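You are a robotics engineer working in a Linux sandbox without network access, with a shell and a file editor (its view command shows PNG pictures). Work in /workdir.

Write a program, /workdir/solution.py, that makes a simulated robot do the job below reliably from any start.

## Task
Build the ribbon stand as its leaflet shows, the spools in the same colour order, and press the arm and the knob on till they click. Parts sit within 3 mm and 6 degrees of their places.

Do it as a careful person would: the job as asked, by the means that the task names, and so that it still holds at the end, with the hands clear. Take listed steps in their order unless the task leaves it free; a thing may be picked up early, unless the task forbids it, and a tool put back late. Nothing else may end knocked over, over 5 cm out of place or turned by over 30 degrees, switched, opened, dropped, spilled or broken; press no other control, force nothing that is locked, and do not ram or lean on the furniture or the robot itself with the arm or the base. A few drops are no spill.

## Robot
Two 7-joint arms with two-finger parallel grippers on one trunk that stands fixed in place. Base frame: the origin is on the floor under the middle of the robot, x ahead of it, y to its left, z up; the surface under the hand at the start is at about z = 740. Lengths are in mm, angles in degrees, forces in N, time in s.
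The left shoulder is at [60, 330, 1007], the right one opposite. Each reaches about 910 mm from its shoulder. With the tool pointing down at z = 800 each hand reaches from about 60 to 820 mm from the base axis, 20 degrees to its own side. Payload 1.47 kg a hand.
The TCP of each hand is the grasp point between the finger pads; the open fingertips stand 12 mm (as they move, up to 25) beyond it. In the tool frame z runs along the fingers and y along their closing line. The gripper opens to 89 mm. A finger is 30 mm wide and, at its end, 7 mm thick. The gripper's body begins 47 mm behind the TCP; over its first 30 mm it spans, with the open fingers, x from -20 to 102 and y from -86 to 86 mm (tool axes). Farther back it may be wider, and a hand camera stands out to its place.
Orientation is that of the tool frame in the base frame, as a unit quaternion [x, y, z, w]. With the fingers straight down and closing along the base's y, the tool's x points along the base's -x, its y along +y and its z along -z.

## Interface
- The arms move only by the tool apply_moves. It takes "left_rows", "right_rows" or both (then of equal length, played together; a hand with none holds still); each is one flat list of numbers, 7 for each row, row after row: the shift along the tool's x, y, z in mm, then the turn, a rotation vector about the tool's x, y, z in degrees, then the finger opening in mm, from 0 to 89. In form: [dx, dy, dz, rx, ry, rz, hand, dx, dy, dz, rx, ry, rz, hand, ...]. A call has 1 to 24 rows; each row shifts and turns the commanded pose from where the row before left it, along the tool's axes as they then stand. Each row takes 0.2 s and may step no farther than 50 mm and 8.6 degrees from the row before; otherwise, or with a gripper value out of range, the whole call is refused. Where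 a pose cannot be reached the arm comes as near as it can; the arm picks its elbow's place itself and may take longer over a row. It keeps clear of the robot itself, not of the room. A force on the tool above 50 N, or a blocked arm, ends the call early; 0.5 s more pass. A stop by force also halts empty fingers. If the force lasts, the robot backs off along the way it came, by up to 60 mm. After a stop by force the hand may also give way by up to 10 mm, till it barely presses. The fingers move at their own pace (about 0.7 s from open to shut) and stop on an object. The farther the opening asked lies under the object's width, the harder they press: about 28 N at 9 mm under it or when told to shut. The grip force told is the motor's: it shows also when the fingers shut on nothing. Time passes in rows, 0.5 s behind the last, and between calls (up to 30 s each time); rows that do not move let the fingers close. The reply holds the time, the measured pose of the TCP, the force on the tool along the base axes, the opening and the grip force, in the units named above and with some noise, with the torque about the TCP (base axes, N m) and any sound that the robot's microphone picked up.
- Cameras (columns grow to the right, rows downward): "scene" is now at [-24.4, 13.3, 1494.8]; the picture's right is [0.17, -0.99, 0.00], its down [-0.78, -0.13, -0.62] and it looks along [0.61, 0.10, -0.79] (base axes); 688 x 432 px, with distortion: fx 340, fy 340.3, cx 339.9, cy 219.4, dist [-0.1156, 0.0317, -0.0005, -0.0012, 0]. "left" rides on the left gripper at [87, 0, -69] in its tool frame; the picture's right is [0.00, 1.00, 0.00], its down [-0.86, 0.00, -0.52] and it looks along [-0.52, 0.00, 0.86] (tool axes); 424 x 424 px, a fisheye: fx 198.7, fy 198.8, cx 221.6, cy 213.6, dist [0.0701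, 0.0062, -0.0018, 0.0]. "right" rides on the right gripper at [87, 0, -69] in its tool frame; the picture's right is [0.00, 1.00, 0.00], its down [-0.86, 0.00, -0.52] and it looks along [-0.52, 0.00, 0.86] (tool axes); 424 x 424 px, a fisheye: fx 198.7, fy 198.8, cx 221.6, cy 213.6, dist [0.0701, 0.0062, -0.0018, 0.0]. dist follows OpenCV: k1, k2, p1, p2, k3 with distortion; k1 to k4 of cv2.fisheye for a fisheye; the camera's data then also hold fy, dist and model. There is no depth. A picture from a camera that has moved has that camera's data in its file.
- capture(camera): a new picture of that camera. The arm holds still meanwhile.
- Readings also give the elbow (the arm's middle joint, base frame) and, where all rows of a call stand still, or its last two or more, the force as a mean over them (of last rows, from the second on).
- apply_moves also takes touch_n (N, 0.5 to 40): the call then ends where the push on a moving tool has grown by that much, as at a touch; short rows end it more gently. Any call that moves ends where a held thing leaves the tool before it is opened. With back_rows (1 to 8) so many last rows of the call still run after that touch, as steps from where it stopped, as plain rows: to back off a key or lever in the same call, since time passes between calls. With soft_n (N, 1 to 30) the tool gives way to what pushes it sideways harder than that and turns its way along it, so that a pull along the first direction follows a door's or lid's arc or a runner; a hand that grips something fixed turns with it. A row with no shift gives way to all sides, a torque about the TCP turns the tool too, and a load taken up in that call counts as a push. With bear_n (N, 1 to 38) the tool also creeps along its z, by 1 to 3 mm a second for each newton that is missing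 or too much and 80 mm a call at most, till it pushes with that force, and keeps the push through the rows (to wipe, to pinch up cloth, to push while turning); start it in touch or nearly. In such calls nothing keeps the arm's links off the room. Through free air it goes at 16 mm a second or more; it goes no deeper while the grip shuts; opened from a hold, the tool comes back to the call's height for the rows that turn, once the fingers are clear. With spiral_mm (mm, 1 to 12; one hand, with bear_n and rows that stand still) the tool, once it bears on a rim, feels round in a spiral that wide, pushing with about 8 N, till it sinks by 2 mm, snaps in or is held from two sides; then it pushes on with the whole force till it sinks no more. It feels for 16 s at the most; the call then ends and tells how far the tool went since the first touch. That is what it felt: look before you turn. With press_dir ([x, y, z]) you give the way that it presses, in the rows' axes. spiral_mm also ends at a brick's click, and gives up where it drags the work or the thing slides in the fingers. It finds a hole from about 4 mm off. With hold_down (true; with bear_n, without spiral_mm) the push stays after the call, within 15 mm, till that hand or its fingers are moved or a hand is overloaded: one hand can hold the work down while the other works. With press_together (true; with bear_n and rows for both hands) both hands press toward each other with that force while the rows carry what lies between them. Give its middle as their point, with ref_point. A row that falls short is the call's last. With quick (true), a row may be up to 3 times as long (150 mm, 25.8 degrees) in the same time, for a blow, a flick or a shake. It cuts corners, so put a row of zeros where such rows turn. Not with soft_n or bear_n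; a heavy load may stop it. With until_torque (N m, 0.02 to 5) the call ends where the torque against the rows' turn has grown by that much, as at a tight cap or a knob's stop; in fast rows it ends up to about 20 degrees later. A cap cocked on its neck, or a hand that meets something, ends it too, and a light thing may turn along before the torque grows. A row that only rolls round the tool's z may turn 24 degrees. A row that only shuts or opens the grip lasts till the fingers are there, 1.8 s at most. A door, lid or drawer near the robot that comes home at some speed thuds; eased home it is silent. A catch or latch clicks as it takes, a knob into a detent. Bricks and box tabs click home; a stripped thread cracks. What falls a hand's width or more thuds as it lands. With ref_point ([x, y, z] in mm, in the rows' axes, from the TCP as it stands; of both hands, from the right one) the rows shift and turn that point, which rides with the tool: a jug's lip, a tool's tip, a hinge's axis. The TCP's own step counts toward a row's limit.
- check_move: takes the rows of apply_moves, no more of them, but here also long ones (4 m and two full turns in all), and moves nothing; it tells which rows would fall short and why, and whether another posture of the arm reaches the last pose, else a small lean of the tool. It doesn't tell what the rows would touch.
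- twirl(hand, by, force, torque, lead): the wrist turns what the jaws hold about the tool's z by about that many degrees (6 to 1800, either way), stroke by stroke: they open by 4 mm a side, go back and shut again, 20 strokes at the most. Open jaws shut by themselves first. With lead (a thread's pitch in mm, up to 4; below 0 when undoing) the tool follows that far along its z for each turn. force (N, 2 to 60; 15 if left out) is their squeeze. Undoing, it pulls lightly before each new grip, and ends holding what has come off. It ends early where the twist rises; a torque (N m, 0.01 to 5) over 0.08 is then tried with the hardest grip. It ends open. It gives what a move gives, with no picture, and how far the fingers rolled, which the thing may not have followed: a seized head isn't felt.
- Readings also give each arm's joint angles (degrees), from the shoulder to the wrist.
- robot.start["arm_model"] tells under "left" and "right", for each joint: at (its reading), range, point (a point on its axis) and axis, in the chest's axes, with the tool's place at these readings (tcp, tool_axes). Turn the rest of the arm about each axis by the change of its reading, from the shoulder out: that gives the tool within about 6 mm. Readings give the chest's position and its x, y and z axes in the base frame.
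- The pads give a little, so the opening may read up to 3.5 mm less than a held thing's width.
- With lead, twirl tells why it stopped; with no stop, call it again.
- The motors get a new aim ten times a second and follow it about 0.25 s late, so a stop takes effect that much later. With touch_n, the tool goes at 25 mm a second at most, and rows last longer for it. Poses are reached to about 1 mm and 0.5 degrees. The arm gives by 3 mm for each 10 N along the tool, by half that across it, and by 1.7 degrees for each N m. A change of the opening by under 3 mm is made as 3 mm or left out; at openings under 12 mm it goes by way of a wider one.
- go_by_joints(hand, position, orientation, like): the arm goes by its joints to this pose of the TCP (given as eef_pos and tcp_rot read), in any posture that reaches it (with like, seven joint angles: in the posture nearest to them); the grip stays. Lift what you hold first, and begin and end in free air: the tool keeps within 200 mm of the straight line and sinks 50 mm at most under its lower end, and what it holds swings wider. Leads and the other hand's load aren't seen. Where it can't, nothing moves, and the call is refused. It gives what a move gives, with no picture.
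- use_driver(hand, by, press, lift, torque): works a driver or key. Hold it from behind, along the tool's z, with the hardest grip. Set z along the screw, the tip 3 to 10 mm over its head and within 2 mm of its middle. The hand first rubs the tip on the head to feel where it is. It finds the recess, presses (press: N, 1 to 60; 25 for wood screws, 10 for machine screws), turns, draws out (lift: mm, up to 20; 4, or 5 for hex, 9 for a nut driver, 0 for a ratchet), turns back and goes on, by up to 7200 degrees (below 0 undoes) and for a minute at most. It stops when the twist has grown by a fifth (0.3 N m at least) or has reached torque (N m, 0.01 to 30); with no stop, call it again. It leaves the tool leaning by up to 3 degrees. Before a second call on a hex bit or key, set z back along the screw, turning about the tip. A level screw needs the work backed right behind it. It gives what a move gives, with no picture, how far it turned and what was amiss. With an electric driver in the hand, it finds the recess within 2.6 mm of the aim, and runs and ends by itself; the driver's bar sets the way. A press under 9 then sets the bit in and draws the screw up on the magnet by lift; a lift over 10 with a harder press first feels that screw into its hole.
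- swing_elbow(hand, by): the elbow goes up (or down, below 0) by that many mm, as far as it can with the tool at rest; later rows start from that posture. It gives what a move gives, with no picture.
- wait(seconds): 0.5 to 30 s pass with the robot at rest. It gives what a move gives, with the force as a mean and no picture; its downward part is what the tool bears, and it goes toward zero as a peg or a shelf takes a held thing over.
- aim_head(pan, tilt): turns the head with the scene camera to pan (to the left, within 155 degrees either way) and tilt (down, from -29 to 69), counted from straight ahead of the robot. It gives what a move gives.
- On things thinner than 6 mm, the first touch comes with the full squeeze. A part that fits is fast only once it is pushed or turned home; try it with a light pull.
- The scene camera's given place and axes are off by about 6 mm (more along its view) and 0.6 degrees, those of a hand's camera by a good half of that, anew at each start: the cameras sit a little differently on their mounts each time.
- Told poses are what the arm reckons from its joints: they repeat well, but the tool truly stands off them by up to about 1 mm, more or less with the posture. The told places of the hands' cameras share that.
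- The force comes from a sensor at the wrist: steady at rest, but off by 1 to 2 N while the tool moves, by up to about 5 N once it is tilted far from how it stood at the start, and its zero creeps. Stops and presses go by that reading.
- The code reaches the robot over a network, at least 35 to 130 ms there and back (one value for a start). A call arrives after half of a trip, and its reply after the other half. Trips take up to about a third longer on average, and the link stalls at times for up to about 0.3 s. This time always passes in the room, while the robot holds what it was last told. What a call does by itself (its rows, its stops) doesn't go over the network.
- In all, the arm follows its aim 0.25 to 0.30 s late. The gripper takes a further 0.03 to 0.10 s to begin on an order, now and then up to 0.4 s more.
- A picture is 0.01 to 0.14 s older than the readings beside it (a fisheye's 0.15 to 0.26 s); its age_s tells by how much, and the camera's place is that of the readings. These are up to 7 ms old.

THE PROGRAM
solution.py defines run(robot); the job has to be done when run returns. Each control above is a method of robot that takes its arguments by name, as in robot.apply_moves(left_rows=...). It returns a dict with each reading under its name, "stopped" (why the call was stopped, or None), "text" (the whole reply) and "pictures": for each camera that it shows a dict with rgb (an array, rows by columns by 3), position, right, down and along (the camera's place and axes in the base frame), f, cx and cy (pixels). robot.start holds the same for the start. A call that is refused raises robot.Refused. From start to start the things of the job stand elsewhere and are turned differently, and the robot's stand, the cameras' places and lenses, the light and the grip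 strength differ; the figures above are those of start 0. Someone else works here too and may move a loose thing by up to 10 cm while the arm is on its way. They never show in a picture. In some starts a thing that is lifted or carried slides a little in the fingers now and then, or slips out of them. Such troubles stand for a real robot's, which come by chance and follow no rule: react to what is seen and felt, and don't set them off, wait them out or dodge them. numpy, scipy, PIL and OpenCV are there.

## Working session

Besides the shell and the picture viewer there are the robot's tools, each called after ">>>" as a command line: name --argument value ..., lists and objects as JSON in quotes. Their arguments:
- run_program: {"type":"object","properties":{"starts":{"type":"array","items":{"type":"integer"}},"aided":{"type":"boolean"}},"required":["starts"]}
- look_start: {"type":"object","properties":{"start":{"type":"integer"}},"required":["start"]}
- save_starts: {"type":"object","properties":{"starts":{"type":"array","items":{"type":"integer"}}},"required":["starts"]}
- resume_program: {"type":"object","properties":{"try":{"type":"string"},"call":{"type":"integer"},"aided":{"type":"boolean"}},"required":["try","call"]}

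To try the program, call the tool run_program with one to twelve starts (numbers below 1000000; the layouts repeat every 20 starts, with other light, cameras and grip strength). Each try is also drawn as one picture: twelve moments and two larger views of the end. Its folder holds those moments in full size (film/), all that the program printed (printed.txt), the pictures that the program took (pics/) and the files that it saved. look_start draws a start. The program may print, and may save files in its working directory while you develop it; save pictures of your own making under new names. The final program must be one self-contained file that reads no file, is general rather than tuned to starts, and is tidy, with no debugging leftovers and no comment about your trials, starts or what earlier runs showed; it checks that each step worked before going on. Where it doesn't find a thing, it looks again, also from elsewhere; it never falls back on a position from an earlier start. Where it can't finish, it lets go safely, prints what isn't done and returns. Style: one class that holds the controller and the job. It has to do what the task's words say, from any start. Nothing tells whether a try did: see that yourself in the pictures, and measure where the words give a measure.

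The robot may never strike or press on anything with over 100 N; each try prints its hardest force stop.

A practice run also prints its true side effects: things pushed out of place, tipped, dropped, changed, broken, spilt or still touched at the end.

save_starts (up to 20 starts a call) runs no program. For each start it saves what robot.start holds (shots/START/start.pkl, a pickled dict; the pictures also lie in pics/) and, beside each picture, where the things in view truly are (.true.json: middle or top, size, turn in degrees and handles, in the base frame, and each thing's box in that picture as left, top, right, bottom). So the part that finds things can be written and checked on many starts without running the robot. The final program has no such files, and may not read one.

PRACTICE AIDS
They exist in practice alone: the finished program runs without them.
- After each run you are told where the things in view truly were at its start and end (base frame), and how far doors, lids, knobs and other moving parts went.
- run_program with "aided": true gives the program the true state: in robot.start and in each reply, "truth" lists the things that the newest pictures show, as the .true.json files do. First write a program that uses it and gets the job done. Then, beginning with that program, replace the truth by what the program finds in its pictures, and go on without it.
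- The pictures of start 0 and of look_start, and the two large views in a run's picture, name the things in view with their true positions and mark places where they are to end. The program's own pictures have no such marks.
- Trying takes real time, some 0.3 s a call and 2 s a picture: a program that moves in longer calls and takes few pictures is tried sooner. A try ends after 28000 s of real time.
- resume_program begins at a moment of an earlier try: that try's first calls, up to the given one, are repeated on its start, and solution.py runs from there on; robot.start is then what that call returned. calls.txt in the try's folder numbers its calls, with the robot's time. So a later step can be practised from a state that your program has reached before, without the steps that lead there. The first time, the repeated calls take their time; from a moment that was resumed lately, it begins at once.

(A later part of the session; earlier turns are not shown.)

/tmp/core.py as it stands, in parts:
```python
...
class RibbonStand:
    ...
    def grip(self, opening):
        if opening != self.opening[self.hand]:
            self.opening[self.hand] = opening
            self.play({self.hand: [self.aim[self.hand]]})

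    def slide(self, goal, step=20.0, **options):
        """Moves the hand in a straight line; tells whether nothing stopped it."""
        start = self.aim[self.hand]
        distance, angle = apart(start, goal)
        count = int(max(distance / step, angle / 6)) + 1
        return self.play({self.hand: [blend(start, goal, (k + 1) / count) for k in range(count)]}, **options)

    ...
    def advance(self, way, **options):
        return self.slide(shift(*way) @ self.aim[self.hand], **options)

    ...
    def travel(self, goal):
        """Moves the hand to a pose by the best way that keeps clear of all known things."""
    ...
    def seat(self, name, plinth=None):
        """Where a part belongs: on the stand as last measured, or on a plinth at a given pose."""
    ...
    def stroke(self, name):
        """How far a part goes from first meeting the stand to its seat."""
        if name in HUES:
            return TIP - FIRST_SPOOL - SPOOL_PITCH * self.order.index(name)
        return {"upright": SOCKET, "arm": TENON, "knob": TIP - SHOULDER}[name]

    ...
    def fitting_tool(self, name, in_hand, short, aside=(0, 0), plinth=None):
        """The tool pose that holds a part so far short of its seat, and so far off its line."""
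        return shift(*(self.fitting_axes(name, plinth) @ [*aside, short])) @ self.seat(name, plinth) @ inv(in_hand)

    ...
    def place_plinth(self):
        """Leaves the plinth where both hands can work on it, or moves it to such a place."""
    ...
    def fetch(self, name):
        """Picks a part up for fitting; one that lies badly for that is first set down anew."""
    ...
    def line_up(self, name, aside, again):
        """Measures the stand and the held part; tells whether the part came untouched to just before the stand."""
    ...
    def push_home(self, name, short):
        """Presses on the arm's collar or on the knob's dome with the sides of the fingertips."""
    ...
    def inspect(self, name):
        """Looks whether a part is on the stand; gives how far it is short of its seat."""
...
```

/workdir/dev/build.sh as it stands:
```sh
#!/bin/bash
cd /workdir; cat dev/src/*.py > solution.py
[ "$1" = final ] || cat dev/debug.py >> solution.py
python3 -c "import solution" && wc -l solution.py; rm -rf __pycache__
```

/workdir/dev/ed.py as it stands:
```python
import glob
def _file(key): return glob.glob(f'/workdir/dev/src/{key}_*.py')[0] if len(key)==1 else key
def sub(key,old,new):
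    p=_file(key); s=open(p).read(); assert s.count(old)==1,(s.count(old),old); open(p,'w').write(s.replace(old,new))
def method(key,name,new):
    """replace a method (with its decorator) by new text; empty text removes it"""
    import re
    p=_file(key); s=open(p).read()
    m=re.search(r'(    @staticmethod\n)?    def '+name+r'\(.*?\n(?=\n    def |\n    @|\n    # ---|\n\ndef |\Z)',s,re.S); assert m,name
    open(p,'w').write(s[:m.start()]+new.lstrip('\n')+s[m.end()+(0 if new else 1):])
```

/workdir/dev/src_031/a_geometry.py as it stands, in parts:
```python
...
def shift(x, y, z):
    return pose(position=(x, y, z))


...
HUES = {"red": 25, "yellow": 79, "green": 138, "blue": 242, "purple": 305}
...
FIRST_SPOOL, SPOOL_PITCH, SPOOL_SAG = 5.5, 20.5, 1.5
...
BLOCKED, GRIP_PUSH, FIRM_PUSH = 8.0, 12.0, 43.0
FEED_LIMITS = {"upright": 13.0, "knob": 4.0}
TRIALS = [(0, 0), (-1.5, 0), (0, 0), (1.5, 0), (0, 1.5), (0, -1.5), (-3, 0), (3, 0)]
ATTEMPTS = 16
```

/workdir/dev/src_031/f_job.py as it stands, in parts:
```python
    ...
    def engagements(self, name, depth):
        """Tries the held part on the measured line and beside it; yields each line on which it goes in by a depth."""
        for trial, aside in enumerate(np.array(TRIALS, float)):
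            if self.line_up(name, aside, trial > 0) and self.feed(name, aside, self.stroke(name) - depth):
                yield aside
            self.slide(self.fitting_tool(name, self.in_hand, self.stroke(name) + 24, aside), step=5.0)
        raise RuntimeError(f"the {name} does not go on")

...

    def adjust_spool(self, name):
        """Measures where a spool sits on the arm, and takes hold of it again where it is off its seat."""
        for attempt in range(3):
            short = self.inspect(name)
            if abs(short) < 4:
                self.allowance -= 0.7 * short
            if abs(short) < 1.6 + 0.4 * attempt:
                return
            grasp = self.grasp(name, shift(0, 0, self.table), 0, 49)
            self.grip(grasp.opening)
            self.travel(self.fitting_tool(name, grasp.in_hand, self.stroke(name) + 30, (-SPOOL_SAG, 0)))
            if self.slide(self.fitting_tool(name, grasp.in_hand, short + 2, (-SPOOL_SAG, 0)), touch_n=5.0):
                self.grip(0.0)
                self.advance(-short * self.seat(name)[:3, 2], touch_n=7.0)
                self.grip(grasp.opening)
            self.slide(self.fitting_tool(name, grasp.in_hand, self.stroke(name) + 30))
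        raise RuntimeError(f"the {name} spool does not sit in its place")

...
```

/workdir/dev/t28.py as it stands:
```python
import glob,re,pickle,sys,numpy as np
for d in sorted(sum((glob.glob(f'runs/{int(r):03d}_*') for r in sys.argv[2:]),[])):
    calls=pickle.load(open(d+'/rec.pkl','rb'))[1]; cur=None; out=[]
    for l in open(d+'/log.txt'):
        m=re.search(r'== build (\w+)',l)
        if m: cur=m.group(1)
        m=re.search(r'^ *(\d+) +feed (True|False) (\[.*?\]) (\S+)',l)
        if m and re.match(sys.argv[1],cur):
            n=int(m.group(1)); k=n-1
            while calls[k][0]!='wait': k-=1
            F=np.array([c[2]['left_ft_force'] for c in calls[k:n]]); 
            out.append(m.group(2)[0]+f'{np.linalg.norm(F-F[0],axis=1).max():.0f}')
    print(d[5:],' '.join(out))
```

```bash
cd /workdir/dev && python3 - <<'E'
from ed import *
sub('a','''FEED_LIMITS = {"upright": 13.0, "knob": 4.0}
TRIALS = [(0, 0), (-1.5, 0), (0, 0), (1.5, 0), (0, 1.5), (0, -1.5), (-3, 0), (3, 0)]
''','''FEED_LIMITS = {"upright": 10.0, "knob": 4.0}
OFFSETS = [(0, 0), (-1.5, 0), (1.2, 0), (-0.7, 0), (-2.2, 0), (0, 1.4), (0, -1.4), (2.2, 0),
           *product((-1.5, 1.5), (-1, 1)), (-3.2, 0), (3.2, 0)]
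''')
sub('f','''        for trial, aside in enumerate(np.array(TRIALS, float)):
            if self.line_up(name, aside, trial > 0) and self.feed''','''        for count, aside in enumerate(np.array(OFFSETS, float)):
            if self.line_up(name, aside, count > 0) and self.feed''')
method('f','adjust_spool','''
    def adjust_spool(self, name, short):
        """Takes hold of a spool again that hangs so far short of its seat, till it is seen to sit there."""
        for tolerance in (1.6, 2.0, 2.4, 2.4):
            if abs(short) < tolerance:
                return
            grasp = self.grasp(name, shift(0, 0, self.table), 0, 49)
            self.grip(grasp.opening)
            self.travel(self.fitting_tool(name, grasp.in_hand, self.stroke(name) + 30, (-SPOOL_SAG, 0)))
            if self.slide(self.fitting_tool(name, grasp.in_hand, short + 2, (-SPOOL_SAG, 0)), touch_n=5.0):
                self.grip(0.0)
                self.advance(-short * self.seat(name)[:3, 2], touch_n=7.0)
                self.grip(grasp.opening)
            self.slide(self.fitting_tool(name, grasp.in_hand, self.stroke(name) + 30))
            short = self.inspect(name)
        raise RuntimeError(f"the {name} spool does not sit in its place")
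''')
method('f','build','''
    def mount_part(self, name):
        """Brings a part onto the stand and checks it there; one that is not on the table may be on it already."""
        loose = name in self.parts
        if loose:
            self.fetch(name)
            fit = self.fit_spool if name in HUES else self.fit_upright if name == "upright" else self.fit_clicking
            fit(name)
        short = self.inspect(name)
        if name in HUES:
            if loose and abs(short) < 4:
                self.allowance -= 0.7 * short
            self.adjust_spool(name, short)
        elif name != "upright" and not self.clicked:
            self.push_home(name, short)
            self.inspect(name)

    def build(self, name):
        """Does one step of the leaflet."""
        if name == "plinth":
            self.place_plinth()
        else:
            self.mount_part(name)
        self.clicked = False
        self.done.append(name)
'''.replace('mount_part','add_part'))
E
cd /workdir; grep -n "^SIDES" -A12 dev/src/a_geometry.py; grep -h "inspect \(red\|yel\|gre\|blu\|pur\)" runs/031_*/log.txt | awk '{print $3, $5}' | sort | awk '{a[$1]=a[$1]" "$2} END{for(k in a) print k, a[k]}'; dev/L 31 47 | grep -v "travel\|unbrace\|go_home" | cut -c1-170 | head -40
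```

```text
273:SIDES = {"left": 1, "right": -1}
274-LOOKOUTS = [tool_pose(point, 0, 25) for point in ((440, 370, 1030), (440, 170, 1030), (420, 0, 1030))]
275-HOMES = {"left": LOOKOUTS[0], "right": tool_pose((380, -400, 1050), 100, 0)}
276-HOVER, BRACE_OPENING = 70.0, 18.0
277-EASY = 4.5
278-BLOCKED, GRIP_PUSH, FIRM_PUSH = 8.0, 12.0, 43.0
279-FEED_LIMITS = {"upright": 10.0, "knob": 4.0}
280-OFFSETS = [(0, 0), (-1.5, 0), (1.2, 0), (-0.7, 0), (-2.2, 0), (0, 1.4), (0, -1.4), (2.2, 0),
281-           *product((-1.5, 1.5), (-1, 1)), (-3.2, 0), (3.2, 0)]
282-ATTEMPTS = 16
purple  -0.34 -0.44 -0.63 -0.71 -0.73 -0.74 -0.77 -0.78 -0.79 -0.83 -0.86 -1.53 0.10 3.88
red  -0.00 -0.22 -0.35 -0.44 -0.46 -0.48 -0.49 -0.69 0.16 0.48
yellow  -0.08 -0.17 -0.32 -0.81 -0.90 -1.12 0.11 0.31 0.32 0.54
green  -0.35 -0.53 -0.70 -0.73 -0.74 -0.78 -0.86 -1.02 -1.18 -1.25 -1.33 -1.42
blue  -0.00 -0.14 -0.38 -1.49 0.01 0.04 0.26 0.41 0.54 0.66 1.12
 0 survey 0 t 0.00
 33 PRINT Trouble: the purple is not in sight.
 33 withdraw t 34.20
 50 survey 1 t 61.50
 121 mount [-0.51,4.4,0.22] [-0.3,-0.18,0.2] 739.92 ['red','yellow','green','blue','purple'] 
 121 == build plinth t 160.00
 121 move_part plinth . t 160.00
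 134 relocate plinth moved 0.60 sup 0.81 
 146 picked plinth (90,0,0) 4.76 w 17.70 sup 0.73 0.77 [-0.65,86.16,36.1] 
 146 set_down [548.2,-64.7,774.9]/[-180,0] [548.2,21.1,739.9]/[-90,180] t 188.30
 149 ! apply_moves stopped in row 6 (left hand): the held thing left the tool; the commanded pose is now the measured one None [529.1,109.5,829.3] 0.00
 149 PRINT Trouble: the plinth slipped out of the fingers.
 149 withdraw t 191.70
 161 look_around 2 t 207.00
 196 recover plinth . t 236.90
 225 recovered [518.56,34.73,753.89] [0,0,1] cpu 19.18
 225 found rest upright red yellow green blue purple arm knob plinth
 225 == build plinth t 285.90
 225 move_part plinth . t 285.90
 238 relocate plinth moved 0.13 sup 0.81 
 253 picked plinth (90,0,0) 4.72 w 17.70 sup 0.76 0.78 [-1.42,86.11,35.88] 
 253 set_down [548.6,-66,774.9]/[180,-0] [548.6,19.7,739.9]/[-90,180] t 317.20
 255 ! apply_moves stopped in row 6 (left hand): the held thing left the tool; the commanded pose is now the measured one None [526.8,112.5,829.7] 0.00
 255 PRINT Trouble: the plinth slipped out of the fingers.
 255 withdraw t 319.10
 266 look_around 3 t 333.30
 299 recover plinth . t 361.70
 328 recovered [519.27,37.54,753.89] [0,0,1] cpu 21.54
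 328 found rest upright red yellow green blue purple arm knob plinth
 328 == build plinth t 413.40
 328 move_part plinth . t 413.40
 341 relocate plinth moved 0.53 sup 0.80 
 351 picked plinth (90,0,0) 4.76 w 17.70 sup 0.77 0.79 [-1.08,86.09,35.94] 
 351 set_down [549.3,-63.2,774.9]/[180,-0] [549.3,22.5,739.9]/[-90,180] t 440.80
 371 relocate plinth moved 0.51 sup 0.83 
 371 == build upright t 468.90
 371 move_part upright . t 468.90
 381 relocate upright moved 0.32 sup 0.82 
 391 picked upright (0,0,0) 3.70 w 43.90 sup 0.78 0.78 [35.71,0.36,3.61] 
 391 set_down [561.5,282.5,765.9]/[-120,0] [543.5,251.3,761.9]/[60,180] t 490.50
```

```bash
cd /workdir && bash dev/build.sh && timeout 500 python3 dev/fake.py 1 2>&1 | tail -3 | cut -c1-200
```

```text
1653 solution.py
1 MOVEl:p r:3.0,250/312 y:2.6,0/177 g:2.8,171/267 b:2.8,291/381 p:2.8,191/288 k:3.6,353/511 6 s
```

>>> run_program --starts '[40,44,45,51,52,55,56,57,58,59,63,69]'

```text
start 40: the program ran to its end; ended at 1135 s after 989 calls; force stops 0; side effects: none; picture: runs/032_start40/film.png
truly, at the start (base frame, mm): ribbon stand plinth middle [594.0, -102.0, 754.0], turned -91.0 degrees; ribbon stand upright middle [621.0, 134.0, 751.0], turned -179.0 degrees; satin ribbon spool middle [484.0, 297.0, 750.0], turned -110.0 degrees; satin ribbon spool middle [594.0, 271.0, 750.0], turned 149.0 degrees; satin ribbon spool middle [537.0, 398.0, 750.0], turned 175.0 degrees; satin ribbon spool middle [495.0, 170.0, 750.0], turned 141.0 degrees; satin ribbon spool middle [634.0, 395.0, 750.0], turned 135.0 degrees; ribbon stand arm middle [423.0, 19.0, 760.0], turned 15.0 degrees; ribbon stand knob middle [719.0, 362.0, 750.0], turned 77.0 degrees; dowel rest middle [425.0, 13.0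, 750.0], turned -75.0 degrees; pressure cup middle [482.0, -255.0, 747.0], turned -90.0 degrees; waxer thumb nut middle [482.0, -335.0, 747.0], turned -90.0 degrees
truly, at the end (base frame, mm): ribbon stand plinth middle [607.0, 33.0, 754.0], turned 80.0 degrees; ribbon stand upright middle [596.0, -30.0, 803.0], turned -100.0 degrees; satin ribbon spool middle [601.0, -3.0, 834.0], turned 35.0 degrees; satin ribbon spool middle [605.0, 17.0, 833.0], turned 171.0 degrees; satin ribbon spool middle [608.0, 37.0, 832.0], turned 170.0 degrees; satin ribbon spool middle [612.0, 56.0, 832.0], turned 171.0 degrees; satin ribbon spool middle [616.0, 79.0, 831.0], turned 171.0 degrees; ribbon stand knob middle [619.0, 101.0, 832.0], turned -8.0 degrees; worn wax ring middle [482.0, -415.0, 748.0], turned -90.0 degrees; waxer thumb nut middle [482.0, -335.0, 747.0], turned -90.0 degrees; pressure cup middle [482.0, -255.0, 747.0], turned -90.0 degrees; scrap tray middle [492.0, -545.0, 753.0], turned -90.0 degrees; new wax ring middle [592.0, -485.0, 748.0], turned -90.0 degrees
Trouble: the knob slipped out of the fingers.
The ribbon stand is built.
done ['plinth', 'upright', 'arm', 'red', 'yellow', 'green', 'blue', 'purple', 'knob'] calls 989 cpu 62

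start 44: the program ran to its end; ended at 1236 s after 1030 calls; force stops 0; side effects: none; picture: runs/032_start44/film.png
truly, at the start (base frame, mm): ribbon stand plinth middle [605.0, -89.0, 754.0], turned 171.0 degrees; ribbon stand upright middle [640.0, 61.0, 751.0], turned -42.0 degrees; satin ribbon spool middle [540.0, 331.0, 750.0], turned -87.0 degrees; satin ribbon spool middle [640.0, 319.0, 750.0], turned -143.0 degrees; satin ribbon spool middle [510.0, 55.0, 750.0], turned 22.0 degrees; satin ribbon spool middle [477.0, 179.0, 750.0], turned 117.0 degrees; satin ribbon spool middle [428.0, 323.0, 750.0], turned -42.0 degrees; ribbon stand arm middle [437.0, -87.0, 760.0], turned -9.0 degrees; ribbon stand knob middle [559.0, 225.0, 750.0], turned -54.0 degrees; dowel rest middle [437.0, -93.0, 750.0], turned -99.0 degrees; pressure cup middle [482.0, -255.0, 747.0], turned -90.0 degrees
truly, at the end (base frame, mm): ribbon stand plinth middle [587.0, -36.0, 754.0], turned 70.0 degrees; ribbon stand upright middle [566.0, -97.0, 803.0], turned -110.0 degrees; satin ribbon spool middle [575.0, -71.0, 834.0], turned -16.0 degrees; satin ribbon spool middle [582.0, -52.0, 833.0], turned 157.0 degrees; satin ribbon spool middle [589.0, -33.0, 832.0], turned -46.0 degrees; satin ribbon spool middle [596.0, -13.0, 832.0], turned 164.0 degrees; satin ribbon spool middle [603.0, 6.0, 831.0], turned -19.0 degrees; ribbon stand knob middle [611.0, 29.0, 832.0], turned 151.0 degrees; worn wax ring middle [482.0, -415.0, 748.0], turned -90.0 degrees; waxer thumb nut middle [482.0, -335.0, 747.0], turned -90.0 degrees; pressure cup middle [482.0, -255.0, 747.0], turned -90.0 degrees; scrap tray middle [492.0, -545.0, 753.0], turned -90.0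 degrees; new wax ring middle [592.0, -485.0, 748.0], turned -90.0 degrees; dowel rest middle [437.0, -93.0, 750.0], turned -99.0 degrees
Trouble: the knob slipped out of the fingers.
The ribbon stand is built.
done ['plinth', 'upright', 'arm', 'red', 'yellow', 'green', 'blue', 'purple', 'knob'] calls 1030 cpu 62

start 45: the program ran to its end; ended at 1008 s after 849 calls; force stops 0; side effects: none; picture: runs/032_start45/film.png
truly, at the start (base frame, mm): ribbon stand plinth middle [535.0, -4.0, 754.0], turned -79.0 degrees; ribbon stand upright middle [482.0, 223.0, 751.0], turned 69.0 degrees; satin ribbon spool middle [607.0, 217.0, 750.0], turned -166.0 degrees; satin ribbon spool middle [399.0, 387.0, 750.0], turned -59.0 degrees; satin ribbon spool middle [539.0, 332.0, 750.0], turned -7.0 degrees; satin ribbon spool middle [420.0, 492.0, 750.0], turned 136.0 degrees; satin ribbon spool middle [638.0, 479.0, 750.0], turned 11.0 degrees; ribbon stand arm middle [396.0, 86.0, 760.0], turned -5.0 degrees; ribbon stand knob middle [375.0, 250.0, 750.0], turned -62.0 degrees; dowel rest middle [396.0, 80.0, 750.0], turned -95.0 degrees; pressure cup middle [432.0, -155.0, 747.0], turned -90.0 degrees; waxer thumb nut middle [432.0, -235.0, 747.0], turned -90.0 degrees; worn wax ring middle [432.0, -315.0, 748.0], turned -90.0 degrees; ribbon stand leaflet middle [768.0, 190.0, 873.0], turned -89.0 degrees
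truly, at the end (base frame, mm): ribbon stand plinth middle [586.0, 51.0, 754.0], turned 91.0 degrees; ribbon stand upright middle [587.0, -13.0, 804.0], turned -111.0 degrees; satin ribbon spool middle [587.0, 14.0, 834.0], turned 179.0 degrees; satin ribbon spool middle [587.0, 35.0, 833.0], turned 3.0 degrees; satin ribbon spool middle [587.0, 55.0, 833.0], turned 1.0 degrees; satin ribbon spool middle [587.0, 75.0, 832.0], turned -177.0 degrees; satin ribbon spool middle [587.0, 98.0, 831.0], turned -5.0 degrees; ribbon stand knob middle [586.0, 120.0, 832.0], turned 2.0 degrees; scrap tray middle [442.0, -445.0, 753.0], turned -90.0 degrees; worn wax ring middle [432.0, -315.0, 748.0], turned -90.0 degrees; new wax ring middle [542.0, -385.0, 748.0], turned -90.0 degrees; waxer thumb nut middle [432.0, -235.0, 747.0], turned -90.0 degrees; pressure cup middle [432.0, -155.0, 747.0], turned -90.0 degrees; dowel rest middle [396.0, 80.0, 750.0], turned -95.0 degrees; ribbon stand leaflet middle [768.0, 190.0, 873.0], turned -89.0 degrees
Trouble: the purple slipped out of the fingers.
The ribbon stand is built.
done ['plinth', 'upright', 'arm', 'red', 'yellow', 'green', 'blue', 'purple', 'knob'] calls 849 cpu 56

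start 51: the program ran to its end; ended at 772 s after 656 calls; force stops 0; side effects: none; picture: runs/032_start51/film.png
truly, at the start (base frame, mm): ribbon stand plinth middle [665.0, 38.0, 754.0], turned 61.0 degrees; ribbon stand upright middle [682.0, 244.0, 751.0], turned 126.0 degrees; satin ribbon spool middle [596.0, 454.0, 750.0], turned -48.0 degrees; satin ribbon spool middle [483.0, 455.0, 750.0], turned -82.0 degrees; satin ribbon spool middle [792.0, 454.0, 750.0], turned 174.0 degrees; satin ribbon spool middle [476.0, 330.0, 750.0], turned 118.0 degrees; satin ribbon spool middle [570.0, 274.0, 750.0], turned -72.0 degrees; ribbon stand arm middle [528.0, 26.0, 760.0], turned 7.0 degrees; ribbon stand knob middle [493.0, 170.0, 750.0], turned -14.0 degrees; dowel rest middle [530.0, 20.0, 750.0], turned -83.0 degrees; pressure cup middle [532.0, -155.0, 747.0], turned -90.0 degrees; waxer thumb nut middle [532.0, -235.0, 747.0], turned -90.0 degrees
truly, at the end (base frame, mm): ribbon stand plinth middle [666.0, 59.0, 754.0], turned 89.0 degrees; ribbon stand upright middle [666.0, -6.0, 804.0], turned -110.0 degrees; satin ribbon spool middle [666.0, 22.0, 834.0], turned 2.0 degrees; satin ribbon spool middle [667.0, 43.0, 833.0], turned 11.0 degrees; satin ribbon spool middle [667.0, 63.0, 832.0], turned 2.0 degrees; satin ribbon spool middle [667.0, 84.0, 832.0], turned -175.0 degrees; satin ribbon spool middle [668.0, 105.0, 831.0], turned 11.0 degrees; ribbon stand knob middle [668.0, 128.0, 832.0], turned -1.0 degrees; scrap tray middle [542.0, -445.0, 753.0], turned -90.0 degrees; worn wax ring middle [532.0, -315.0, 748.0], turned -90.0 degrees; waxer thumb nut middle [532.0, -235.0, 747.0], turned -90.0 degrees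; new wax ring middle [642.0, -385.0, 748.0], turned -90.0 degrees; pressure cup middle [532.0, -155.0, 747.0], turned -90.0 degrees
The ribbon stand is built.
done ['plinth', 'upright', 'arm', 'red', 'yellow', 'green', 'blue', 'purple', 'knob'] calls 656 cpu 29

start 52: the program ran to its end; ended at 996 s after 830 calls; force stops 0; side effects: none; picture: runs/032_start52/film.png
truly, at the start (base frame, mm): ribbon stand plinth middle [713.0, 70.0, 754.0], turned -90.0 degrees; ribbon stand upright middle [667.0, 235.0, 751.0], turned 154.0 degrees; satin ribbon spool middle [513.0, 432.0, 750.0], turned -32.0 degrees; satin ribbon spool middle [615.0, 338.0, 750.0], turned 0.0 degrees; satin ribbon spool middle [617.0, 131.0, 750.0], turned -2.0 degrees; satin ribbon spool middle [499.0, 305.0, 750.0], turned 60.0 degrees; satin ribbon spool middle [761.0, 450.0, 750.0], turned -160.0 degrees; ribbon stand arm middle [544.0, 103.0, 760.0], turned -2.0 degrees; ribbon stand knob middle [617.0, 45.0, 750.0], turned -179.0 degrees; pressure cup middle [532.0, -155.0, 747.0], turned -90.0 degrees; waxer thumb nut middle [532.0, -235.0, 747.0], turned -90.0 degrees; dowel rest middle [545.0, 97.0, 750.0], turned -92.0 degrees; worn wax ring middle [532.0, -315.0, 748.0], turned -90.0 degrees
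truly, at the end (base frame, mm): ribbon stand plinth middle [693.0, 57.0, 754.0], turned 81.0 degrees; ribbon stand upright middle [682.0, -7.0, 803.0], turned -88.0 degrees; satin ribbon spool middle [687.0, 22.0, 834.0], turned -8.0 degrees; satin ribbon spool middle [690.0, 42.0, 833.0], turned -10.0 degrees; satin ribbon spool middle [693.0, 62.0, 832.0], turned -14.0 degrees; satin ribbon spool middle [697.0, 82.0, 832.0], turned -13.0 degrees; satin ribbon spool middle [700.0, 101.0, 831.0], turned -8.0 degrees; ribbon stand knob middle [704.0, 125.0, 832.0], turned 167.0 degrees; scrap tray middle [542.0, -445.0, 753.0], turned -90.0 degrees; worn wax ring middle [532.0, -315.0, 748.0], turned -90.0 degrees; waxer thumb nut middle [532.0, -235.0, 747.0], turned -90.0 degrees; new wax ring middle [642.0, -385.0, 748.0], turned -90.0 degrees; dowel rest middle [545.0, 97.0, 750.0], turned -92.0 degrees; pressure cup middle [532.0, -155.0, 747.0], turned -90.0 degrees
The ribbon stand is built.
done ['plinth', 'upright', 'arm', 'red', 'yellow', 'green', 'blue', 'purple', 'knob'] calls 830 cpu 35

start 55: the program ran to its end; ended at 765 s after 694 calls; force stops 0; side effects: none; picture: runs/032_start55/film.png
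truly, at the start (base frame, mm): ribbon stand plinth middle [461.0, -4.0, 754.0], turned 56.0 degrees; ribbon stand upright middle [413.0, 221.0, 751.0], turned -66.0 degrees; satin ribbon spool middle [364.0, 463.0, 750.0], turned 78.0 degrees; satin ribbon spool middle [518.0, 419.0, 750.0], turned -18.0 degrees; satin ribbon spool middle [527.0, 330.0, 750.0], turned 3.0 degrees; satin ribbon spool middle [294.0, 251.0, 750.0], turned 94.0 degrees; satin ribbon spool middle [403.0, 348.0, 750.0], turned -124.0 degrees; ribbon stand arm middle [285.0, 18.0, 760.0], turned 32.0 degrees; ribbon stand knob middle [491.0, 505.0, 750.0], turned -132.0 degrees; ribbon stand leaflet middle [672.0, 156.0, 873.0], turned -90.0 degrees; dowel rest middle [289.0, 14.0, 750.0], turned -58.0 degrees; pressure cup middle [332.0, -155.0, 747.0], turned -90.0 degrees; waxer thumb nut middle [332.0, -235.0, 747.0], turned -90.0 degrees; yarn waxer leaflet middle [671.0, -295.0, 873.0], turned -90.0 degrees; worn wax ring middle [332.0, -315.0, 748.0], turned -90.0 degrees
truly, at the end (base frame, mm): ribbon stand plinth middle [472.0, -3.0, 754.0], turned 80.0 degrees; ribbon stand upright middle [461.0, -67.0, 803.0], turned -100.0 degrees; satin ribbon spool middle [466.0, -38.0, 834.0], turned -15.0 degrees; satin ribbon spool middle [469.0, -19.0, 833.0], turned -9.0 degrees; satin ribbon spool middle [473.0, 2.0, 832.0], turned -11.0 degrees; satin ribbon spool middle [477.0, 23.0, 832.0], turned -178.0 degrees; satin ribbon spool middle [480.0, 43.0, 831.0], turned 165.0 degrees; ribbon stand knob middle [484.0, 65.0, 832.0], turned 167.0 degrees; scrap tray middle [342.0, -445.0, 753.0], turned -90.0 degrees; new wax ring middle [442.0, -385.0, 748.0], turned -90.0 degrees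; worn wax ring middle [332.0, -315.0, 748.0], turned -90.0 degrees; waxer thumb nut middle [332.0, -235.0, 747.0], turned -90.0 degrees; ribbon stand leaflet middle [672.0, 156.0, 873.0], turned -90.0 degrees; yarn waxer leaflet middle [671.0, -295.0, 873.0], turned -90.0 degrees; pressure cup middle [332.0, -155.0, 747.0], turned -90.0 degrees
The ribbon stand is built.
done ['plinth', 'upright', 'arm', 'red', 'yellow', 'green', 'blue', 'purple', 'knob'] calls 694 cpu 26

start 56: the program ran to its end; ended at 791 s after 697 calls; force stops 0; side effects: none; picture: runs/032_start56/film.png
truly, at the start (base frame, mm): ribbon stand plinth middle [661.0, -57.0, 754.0], turned 55.0 degrees; ribbon stand upright middle [527.0, 192.0, 751.0], turned 90.0 degrees; satin ribbon spool middle [607.0, 409.0, 750.0], turned -85.0 degrees; satin ribbon spool middle [716.0, 234.0, 750.0], turned 26.0 degrees; satin ribbon spool middle [706.0, 113.0, 750.0], turned -144.0 degrees; satin ribbon spool middle [488.0, 415.0, 750.0], turned 65.0 degrees; satin ribbon spool middle [606.0, 227.0, 750.0], turned -81.0 degrees; ribbon stand arm middle [494.0, -2.0, 760.0], turned 1.0 degrees; ribbon stand knob middle [571.0, 345.0, 750.0], turned -129.0 degrees; dowel rest middle [495.0, -8.0, 750.0], turned -89.0 degrees; pressure cup middle [532.0, -205.0, 747.0], turned -90.0 degrees; waxer thumb nut middle [532.0, -285.0, 747.0], turned -90.0 degrees; worn wax ring middle [532.0, -365.0, 748.0], turned -90.0 degrees
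truly, at the end (base frame, mm): ribbon stand plinth middle [623.0, -26.0, 754.0], turned 80.0 degrees; ribbon stand upright middle [611.0, -89.0, 803.0], turned -99.0 degrees; satin ribbon spool middle [617.0, -62.0, 834.0], turned -1.0 degrees; satin ribbon spool middle [619.0, -42.0, 833.0], turned -11.0 degrees; satin ribbon spool middle [623.0, -22.0, 832.0], turned -10.0 degrees; satin ribbon spool middle [626.0, -2.0, 832.0], turned -15.0 degrees; satin ribbon spool middle [630.0, 18.0, 831.0], turned -6.0 degrees; ribbon stand knob middle [634.0, 42.0, 832.0], turned 167.0 degrees; worn wax ring middle [532.0, -365.0, 748.0], turned -90.0 degrees; scrap tray middle [542.0, -495.0, 753.0], turned -90.0 degrees; waxer thumb nut middle [532.0, -285.0, 747.0], turned -90.0 degrees; pressure cup middle [532.0, -205.0, 747.0], turned -90.0 degrees; new wax ring middle [642.0, -435.0, 748.0], turned -90.0 degrees
The ribbon stand is built.
done ['plinth', 'upright', 'arm', 'red', 'yellow', 'green', 'blue', 'purple', 'knob'] calls 697 cpu 29

start 57: the program ran to its end; ended at 829 s after 687 calls; force stops 0; side effects: none; picture: runs/032_start57/film.png
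truly, at the start (base frame, mm): ribbon stand plinth middle [627.0, -6.0, 754.0], turned -78.0 degrees; ribbon stand upright middle [582.0, 155.0, 751.0], turned -177.0 degrees; satin ribbon spool middle [573.0, 250.0, 750.0], turned 20.0 degrees; satin ribbon spool middle [751.0, 347.0, 750.0], turned 125.0 degrees; satin ribbon spool middle [658.0, 247.0, 750.0], turned -95.0 degrees; satin ribbon spool middle [446.0, 137.0, 750.0], turned -43.0 degrees; satin ribbon spool middle [428.0, 318.0, 750.0], turned 27.0 degrees; ribbon stand arm middle [440.0, -11.0, 760.0], turned -31.0 degrees; ribbon stand knob middle [574.0, 388.0, 750.0], turned -55.0 degrees; dowel rest middle [438.0, -16.0, 750.0], turned -121.0 degrees; pressure cup middle [482.0, -255.0, 747.0], turned -90.0 degrees; waxer thumb nut middle [482.0, -335.0, 747.0], turned -90.0 degrees; ribbon stand leaflet middle [820.0, 66.0, 873.0], turned -93.0 degrees
truly, at the end (base frame, mm): ribbon stand plinth middle [577.0, -6.0, 754.0], turned 90.0 degrees; ribbon stand upright middle [577.0, -70.0, 803.0], turned -92.0 degrees; satin ribbon spool middle [578.0, -43.0, 834.0], turned -1.0 degrees; satin ribbon spool middle [577.0, -22.0, 833.0], turned 11.0 degrees; satin ribbon spool middle [577.0, -2.0, 832.0], turned 15.0 degrees; satin ribbon spool middle [577.0, 18.0, 832.0], turned 1.0 degrees; satin ribbon spool middle [577.0, 38.0, 831.0], turned -1.0 degrees; ribbon stand arm middle [577.0, -6.0, 834.0], turned -168.0 degrees; ribbon stand knob middle [577.0, 63.0, 832.0], turned 3.0 degrees; worn wax ring middle [482.0, -415.0, 748.0], turned -90.0 degrees; waxer thumb nut middle [482.0, -335.0, 747.0], turned -90.0 degrees; scrap tray middle [492.0, -545.0, 753.0], turned -90.0 degrees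; pressure cup middle [482.0, -255.0, 747.0], turned -90.0 degrees; new wax ring middle [592.0, -485.0, 748.0], turned -90.0 degrees
The ribbon stand is built.
done ['plinth', 'upright', 'arm', 'red', 'yellow', 'green', 'blue', 'purple', 'knob'] calls 687 cpu 29

start 58: the program ran to its end; ended at 1911 s after 1430 calls; force stops 0; side effects: none; picture: runs/032_start58/film.png
truly, at the start (base frame, mm): ribbon stand plinth middle [652.0, 19.0, 754.0], turned -144.0 degrees; ribbon stand upright middle [685.0, 220.0, 751.0], turned -68.0 degrees; satin ribbon spool middle [509.0, 414.0, 750.0], turned -160.0 degrees; satin ribbon spool middle [632.0, 487.0, 750.0], turned -63.0 degrees; satin ribbon spool middle [493.0, 324.0, 750.0], turned -54.0 degrees; satin ribbon spool middle [760.0, 440.0, 750.0], turned 168.0 degrees; satin ribbon spool middle [567.0, 222.0, 750.0], turned -97.0 degrees; ribbon stand arm middle [488.0, 73.0, 760.0], turned -25.0 degrees; ribbon stand knob middle [454.0, 205.0, 750.0], turned -7.0 degrees; dowel rest middle [486.0, 67.0, 750.0], turned -115.0 degrees; pressure cup middle [532.0, -155.0, 747.0], turned -90.0 degrees; waxer thumb nut middle [532.0, -235.0, 747.0], turned -90.0 degrees; worn wax ring middle [532.0, -315.0, 748.0], turned -90.0 degrees
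truly, at the end (base frame, mm): ribbon stand plinth middle [664.0, -66.0, 754.0], turned -152.0 degrees; ribbon stand upright middle [685.0, 220.0, 751.0], turned -68.0 degrees; satin ribbon spool middle [509.0, 414.0, 750.0], turned -160.0 degrees; satin ribbon spool middle [632.0, 487.0, 750.0], turned -63.0 degrees; satin ribbon spool middle [493.0, 324.0, 750.0], turned -54.0 degrees; satin ribbon spool middle [760.0, 440.0, 750.0], turned 168.0 degrees; satin ribbon spool middle [567.0, 222.0, 750.0], turned -97.0 degrees; ribbon stand arm middle [488.0, 73.0, 760.0], turned -25.0 degrees; ribbon stand knob middle [454.0, 205.0, 750.0], turned -7.0 degrees; scrap tray middle [542.0, -445.0, 753.0], turned -90.0 degrees; worn wax ring middle [532.0, -315.0, 748.0], turned -90.0 degrees; waxer thumb nut middle [532.0, -235.0, 747.0], turned -90.0 degrees; new wax ring middle [642.0, -385.0, 748.0], turned -90.0 degrees; dowel rest middle [486.0, 67.0, 750.0], turned -115.0 degrees; pressure cup middle [532.0, -155.0, 747.0], turned -90.0 degrees
Trouble: the plinth could not be picked up.
Trouble: there is no way to move the plinth.
Trouble: there is no way to move the plinth.
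Trouble: there is no way to move the plinth.
Trouble: there is no way to move the plinth.
Trouble: there is no way to move the plinth.
Trouble: there is no way to move the plinth.
Trouble: there is no way to move the plinth.
Trouble: there is no way to move the plinth.
Trouble: there is no way to move the plinth.
Trouble: there is no way to move the plinth.
Trouble: there is no way to move the plinth.
Trouble: there is no way to move the plinth.
Trouble: there is no way to move the plinth.
Trouble: there is no way to move the plinth.
Trouble: there is no way to move the plinth.
Not done: plinth, upright, arm, red, yellow, green, blue, purple, knob.
done [] calls 1430 cpu 285

start 59: the program ran to its end; ended at 849 s after 740 calls; force stops 0; side effects: none; picture: runs/032_start59/film.png
truly, at the start (base frame, mm): ribbon stand plinth middle [602.0, 5.0, 754.0], turned 180.0 degrees; ribbon stand upright middle [654.0, 346.0, 751.0], turned 84.0 degrees; satin ribbon spool middle [657.0, 490.0, 750.0], turned -77.0 degrees; satin ribbon spool middle [488.0, 409.0, 750.0], turned -117.0 degrees; satin ribbon spool middle [562.0, 293.0, 750.0], turned -95.0 degrees; satin ribbon spool middle [461.0, 239.0, 750.0], turned -163.0 degrees; satin ribbon spool middle [623.0, 159.0, 750.0], turned 133.0 degrees; ribbon stand arm middle [436.0, 75.0, 760.0], turned -11.0 degrees; ribbon stand knob middle [577.0, 492.0, 750.0], turned -52.0 degrees; dowel rest middle [435.0, 69.0, 750.0], turned -101.0 degrees; pressure cup middle [482.0, -155.0, 747.0], turned -90.0 degrees; waxer thumb nut middle [482.0, -235.0, 747.0], turned -90.0 degrees
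truly, at the end (base frame, mm): ribbon stand plinth middle [587.0, 26.0, 754.0], turned 80.0 degrees; ribbon stand upright middle [576.0, -38.0, 803.0], turned -100.0 degrees; satin ribbon spool middle [581.0, -9.0, 834.0], turned -6.0 degrees; satin ribbon spool middle [585.0, 11.0, 833.0], turned 138.0 degrees; satin ribbon spool middle [588.0, 31.0, 832.0], turned 50.0 degrees; satin ribbon spool middle [591.0, 51.0, 832.0], turned 170.0 degrees; satin ribbon spool middle [595.0, 71.0, 831.0], turned -8.0 degrees; ribbon stand knob middle [599.0, 94.0, 832.0], turned -8.0 degrees; scrap tray middle [492.0, -445.0, 753.0], turned -90.0 degrees; worn wax ring middle [482.0, -315.0, 748.0], turned -90.0 degrees; waxer thumb nut middle [482.0, -235.0, 747.0], turned -90.0 degrees; new wax ring middle [592.0, -385.0, 748.0], turned -90.0 degrees; pressure cup middle [482.0, -155.0, 747.0], turned -90.0 degrees; dowel rest middle [435.0, 69.0, 750.0], turned -101.0 degrees; ribbon stand leaflet middle [825.0, 262.0, 873.0], turned -89.0 degrees
The ribbon stand is built.
done ['plinth', 'upright', 'arm', 'red', 'yellow', 'green', 'blue', 'purple', 'knob'] calls 740 cpu 32

start 63: the program ran to its end; ended at 766 s after 699 calls; force stops 0; side effects: none; picture: runs/032_start63/film.png
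truly, at the start (base frame, mm): ribbon stand plinth middle [545.0, 110.0, 754.0], turned 89.0 degrees; ribbon stand upright middle [440.0, 311.0, 751.0], turned 90.0 degrees; satin ribbon spool middle [702.0, 477.0, 750.0], turned 8.0 degrees; satin ribbon spool middle [580.0, 399.0, 750.0], turned -176.0 degrees; satin ribbon spool middle [606.0, 271.0, 750.0], turned 23.0 degrees; satin ribbon spool middle [359.0, 310.0, 750.0], turned -177.0 degrees; satin ribbon spool middle [421.0, 434.0, 750.0], turned -175.0 degrees; ribbon stand arm middle [432.0, 26.0, 760.0], turned 13.0 degrees; ribbon stand knob middle [444.0, 171.0, 750.0], turned 27.0 degrees; dowel rest middle [434.0, 20.0, 750.0], turned -77.0 degrees; pressure cup middle [432.0, -155.0, 747.0], turned -90.0 degrees; waxer thumb nut middle [432.0, -235.0, 747.0], turned -90.0 degrees; ribbon stand leaflet middle [767.0, 159.0, 873.0], turned -89.0 degrees; worn wax ring middle [432.0, -315.0, 748.0], turned -90.0 degrees
truly, at the end (base frame, mm): ribbon stand plinth middle [547.0, 136.0, 754.0], turned 89.0 degrees; ribbon stand upright middle [547.0, 71.0, 804.0], turned -113.0 degrees; satin ribbon spool middle [548.0, 99.0, 834.0], turned -179.0 degrees; satin ribbon spool middle [548.0, 119.0, 833.0], turned 179.0 degrees; satin ribbon spool middle [548.0, 140.0, 833.0], turned 180.0 degrees; satin ribbon spool middle [549.0, 161.0, 832.0], turned 179.0 degrees; satin ribbon spool middle [549.0, 182.0, 831.0], turned 179.0 degrees; ribbon stand knob middle [550.0, 205.0, 832.0], turned -4.0 degrees; scrap tray middle [442.0, -445.0, 753.0], turned -90.0 degrees; worn wax ring middle [432.0, -315.0, 748.0], turned -90.0 degrees; new wax ring middle [542.0, -385.0, 748.0], turned -90.0 degrees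; waxer thumb nut middle [432.0, -235.0, 747.0], turned -90.0 degrees; pressure cup middle [432.0, -155.0, 747.0], turned -90.0 degrees; ribbon stand leaflet middle [767.0, 159.0, 873.0], turned -89.0 degrees
The ribbon stand is built.
done ['plinth', 'upright', 'arm', 'red', 'yellow', 'green', 'blue', 'purple', 'knob'] calls 699 cpu 31

start 69: the program ran to its end; ended at 1216 s after 1008 calls; force stops 0; side effects: none; picture: runs/032_start69/film.png
truly, at the start (base frame, mm): ribbon stand plinth middle [622.0, 4.0, 754.0], turned -106.0 degrees; ribbon stand upright middle [644.0, 261.0, 751.0], turned 159.0 degrees; satin ribbon spool middle [565.0, 360.0, 750.0], turned 49.0 degrees; satin ribbon spool middle [605.0, 475.0, 750.0], turned 115.0 degrees; satin ribbon spool middle [667.0, 365.0, 750.0], turned 119.0 degrees; satin ribbon spool middle [459.0, 342.0, 750.0], turned -56.0 degrees; satin ribbon spool middle [531.0, 222.0, 750.0], turned 93.0 degrees; ribbon stand arm middle [445.0, 68.0, 760.0], turned -16.0 degrees; ribbon stand knob middle [515.0, 149.0, 750.0], turned -87.0 degrees; pressure cup middle [482.0, -155.0, 747.0], turned -90.0 degrees; dowel rest middle [445.0, 62.0, 750.0], turned -106.0 degrees; waxer thumb nut middle [482.0, -235.0, 747.0], turned -90.0 degrees; worn wax ring middle [482.0, -315.0, 748.0], turned -90.0 degrees
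truly, at the end (base frame, mm): ribbon stand plinth middle [603.0, 52.0, 754.0], turned 90.0 degrees; ribbon stand upright middle [603.0, -13.0, 804.0], turned -127.0 degrees; satin ribbon spool middle [605.0, 15.0, 834.0], turned -2.0 degrees; satin ribbon spool middle [605.0, 35.0, 834.0], turned -176.0 degrees; satin ribbon spool middle [605.0, 56.0, 833.0], turned -178.0 degrees; satin ribbon spool middle [605.0, 76.0, 832.0], turned 2.0 degrees; satin ribbon spool middle [605.0, 97.0, 831.0], turned -176.0 degrees; ribbon stand knob middle [605.0, 121.0, 832.0], turned 1.0 degrees; scrap tray middle [492.0, -445.0, 753.0], turned -90.0 degrees; worn wax ring middle [482.0, -315.0, 748.0], turned -90.0 degrees; waxer thumb nut middle [482.0, -235.0, 747.0], turned -90.0 degrees; new wax ring middle [592.0, -385.0, 748.0], turned -90.0 degrees; pressure cup middle [482.0, -155.0, 747.0], turned -90.0 degrees; dowel rest middle [444.0, 62.0, 750.0], turned -106.0 degrees
The ribbon stand is built.
done ['plinth', 'upright', 'arm', 'red', 'yellow', 'green', 'blue', 'purple', 'knob'] calls 1008 cpu 37
```

```bash
cd /workdir && cp -r dev/src dev/src_032; dev/L 32 58 | grep -v "unbrace\|go_home" | cut -c1-170 | sed -n 8,34p; python3 dev/t28.py upright 32 2>&1 | cut -c1-150;  python3 dev/t28.py 'arm|knob' 32 | grep F;  python3 dev/t28.py 'red|yel|gre|blu|pur' 32 | grep F
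```

```text
 53 travel l [622.8,437,837.9]/[-100,45] [-175,-64,124,68,74,112,-148] 0.08
 55 mount [0.83,1.21,-0.31] [-0.01,0.25,0.29] 739.97 ['red','yellow','green','blue','purple'] 
 55 == build plinth t 77.30
 55 move_part plinth . t 77.30
 65 travel l [718.2,74.7,848]/[-54,15] [-134,-54,137,72,50,59,-59] 0.08
 67 relocate plinth moved 0.49 sup 0.82 
 77 travel l [718.3,74.3,847.9]/[-54,15] [-154,-46,169,75,22,49,-46] 0.01
 79 relocate plinth moved 106.56 sup 0.20 
 79 PRINT Trouble: the plinth could not be picked up.
 79 withdraw t 105.60
 87 travel r [380,-400,1050]/[100,0] [3,-30,-12,131,-6,79,-106] 0.02
 96 travel l [440,370,1030]/[0,25] [-149,45,148,147,-31,50,18] 0.08
 97 look_around 1 t 126.90
 105 travel l [440,370,1030]/[0,25] [-3,-38,-4,149,1,44,-7] 0.02
 114 travel l [440,170,1030]/[0,25] [2,-32,23,142,3,44,23] 0.02
 123 travel l [420,0,1030]/[0,25] [-3,-16,48,125,-7,49,50] 0.02
 125 recover plinth . t 155.00
 129 travel l [602.5,-86.4,854.6]/[20,35] [20,46,37,84,-70,62,103] 0.07
 138 travel l [662.9,-30.5,868.7]/[90,-15] [5,54,38,65,-20,61,127] 0.07
 150 travel l [680.3,14.8,841.7]/[-100,45] [-9,59,40,72,14,55,-95] 0.08
 152 recovered [663.88,-65.78,753.93] [0,-0,1] cpu 9.26
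 152 found rest upright red yellow green blue purple arm knob plinth
 152 == build plinth t 198.80
 152 move_part plinth . t 198.80
 163 travel l [440,370,1030]/[0,25] [-25,-39,15,148,20,47,-21] 0.08
 163 PRINT Trouble: there is no way to move the plinth.
 163 withdraw t 217.10
032_start40 T1 F10
032_start44 T3 T1
032_start45 T1 F12
032_start51 T1 T0
032_start52 T2 T1
032_start55 T1 T1
032_start56 T2 T1
032_start57 T1 T1
032_start58 
032_start59 T3 T0
032_start63 T3 T0
032_start69 F11 F11 F11 F12 F11 F12 F11 F11 F12 F12 T3 T3
```

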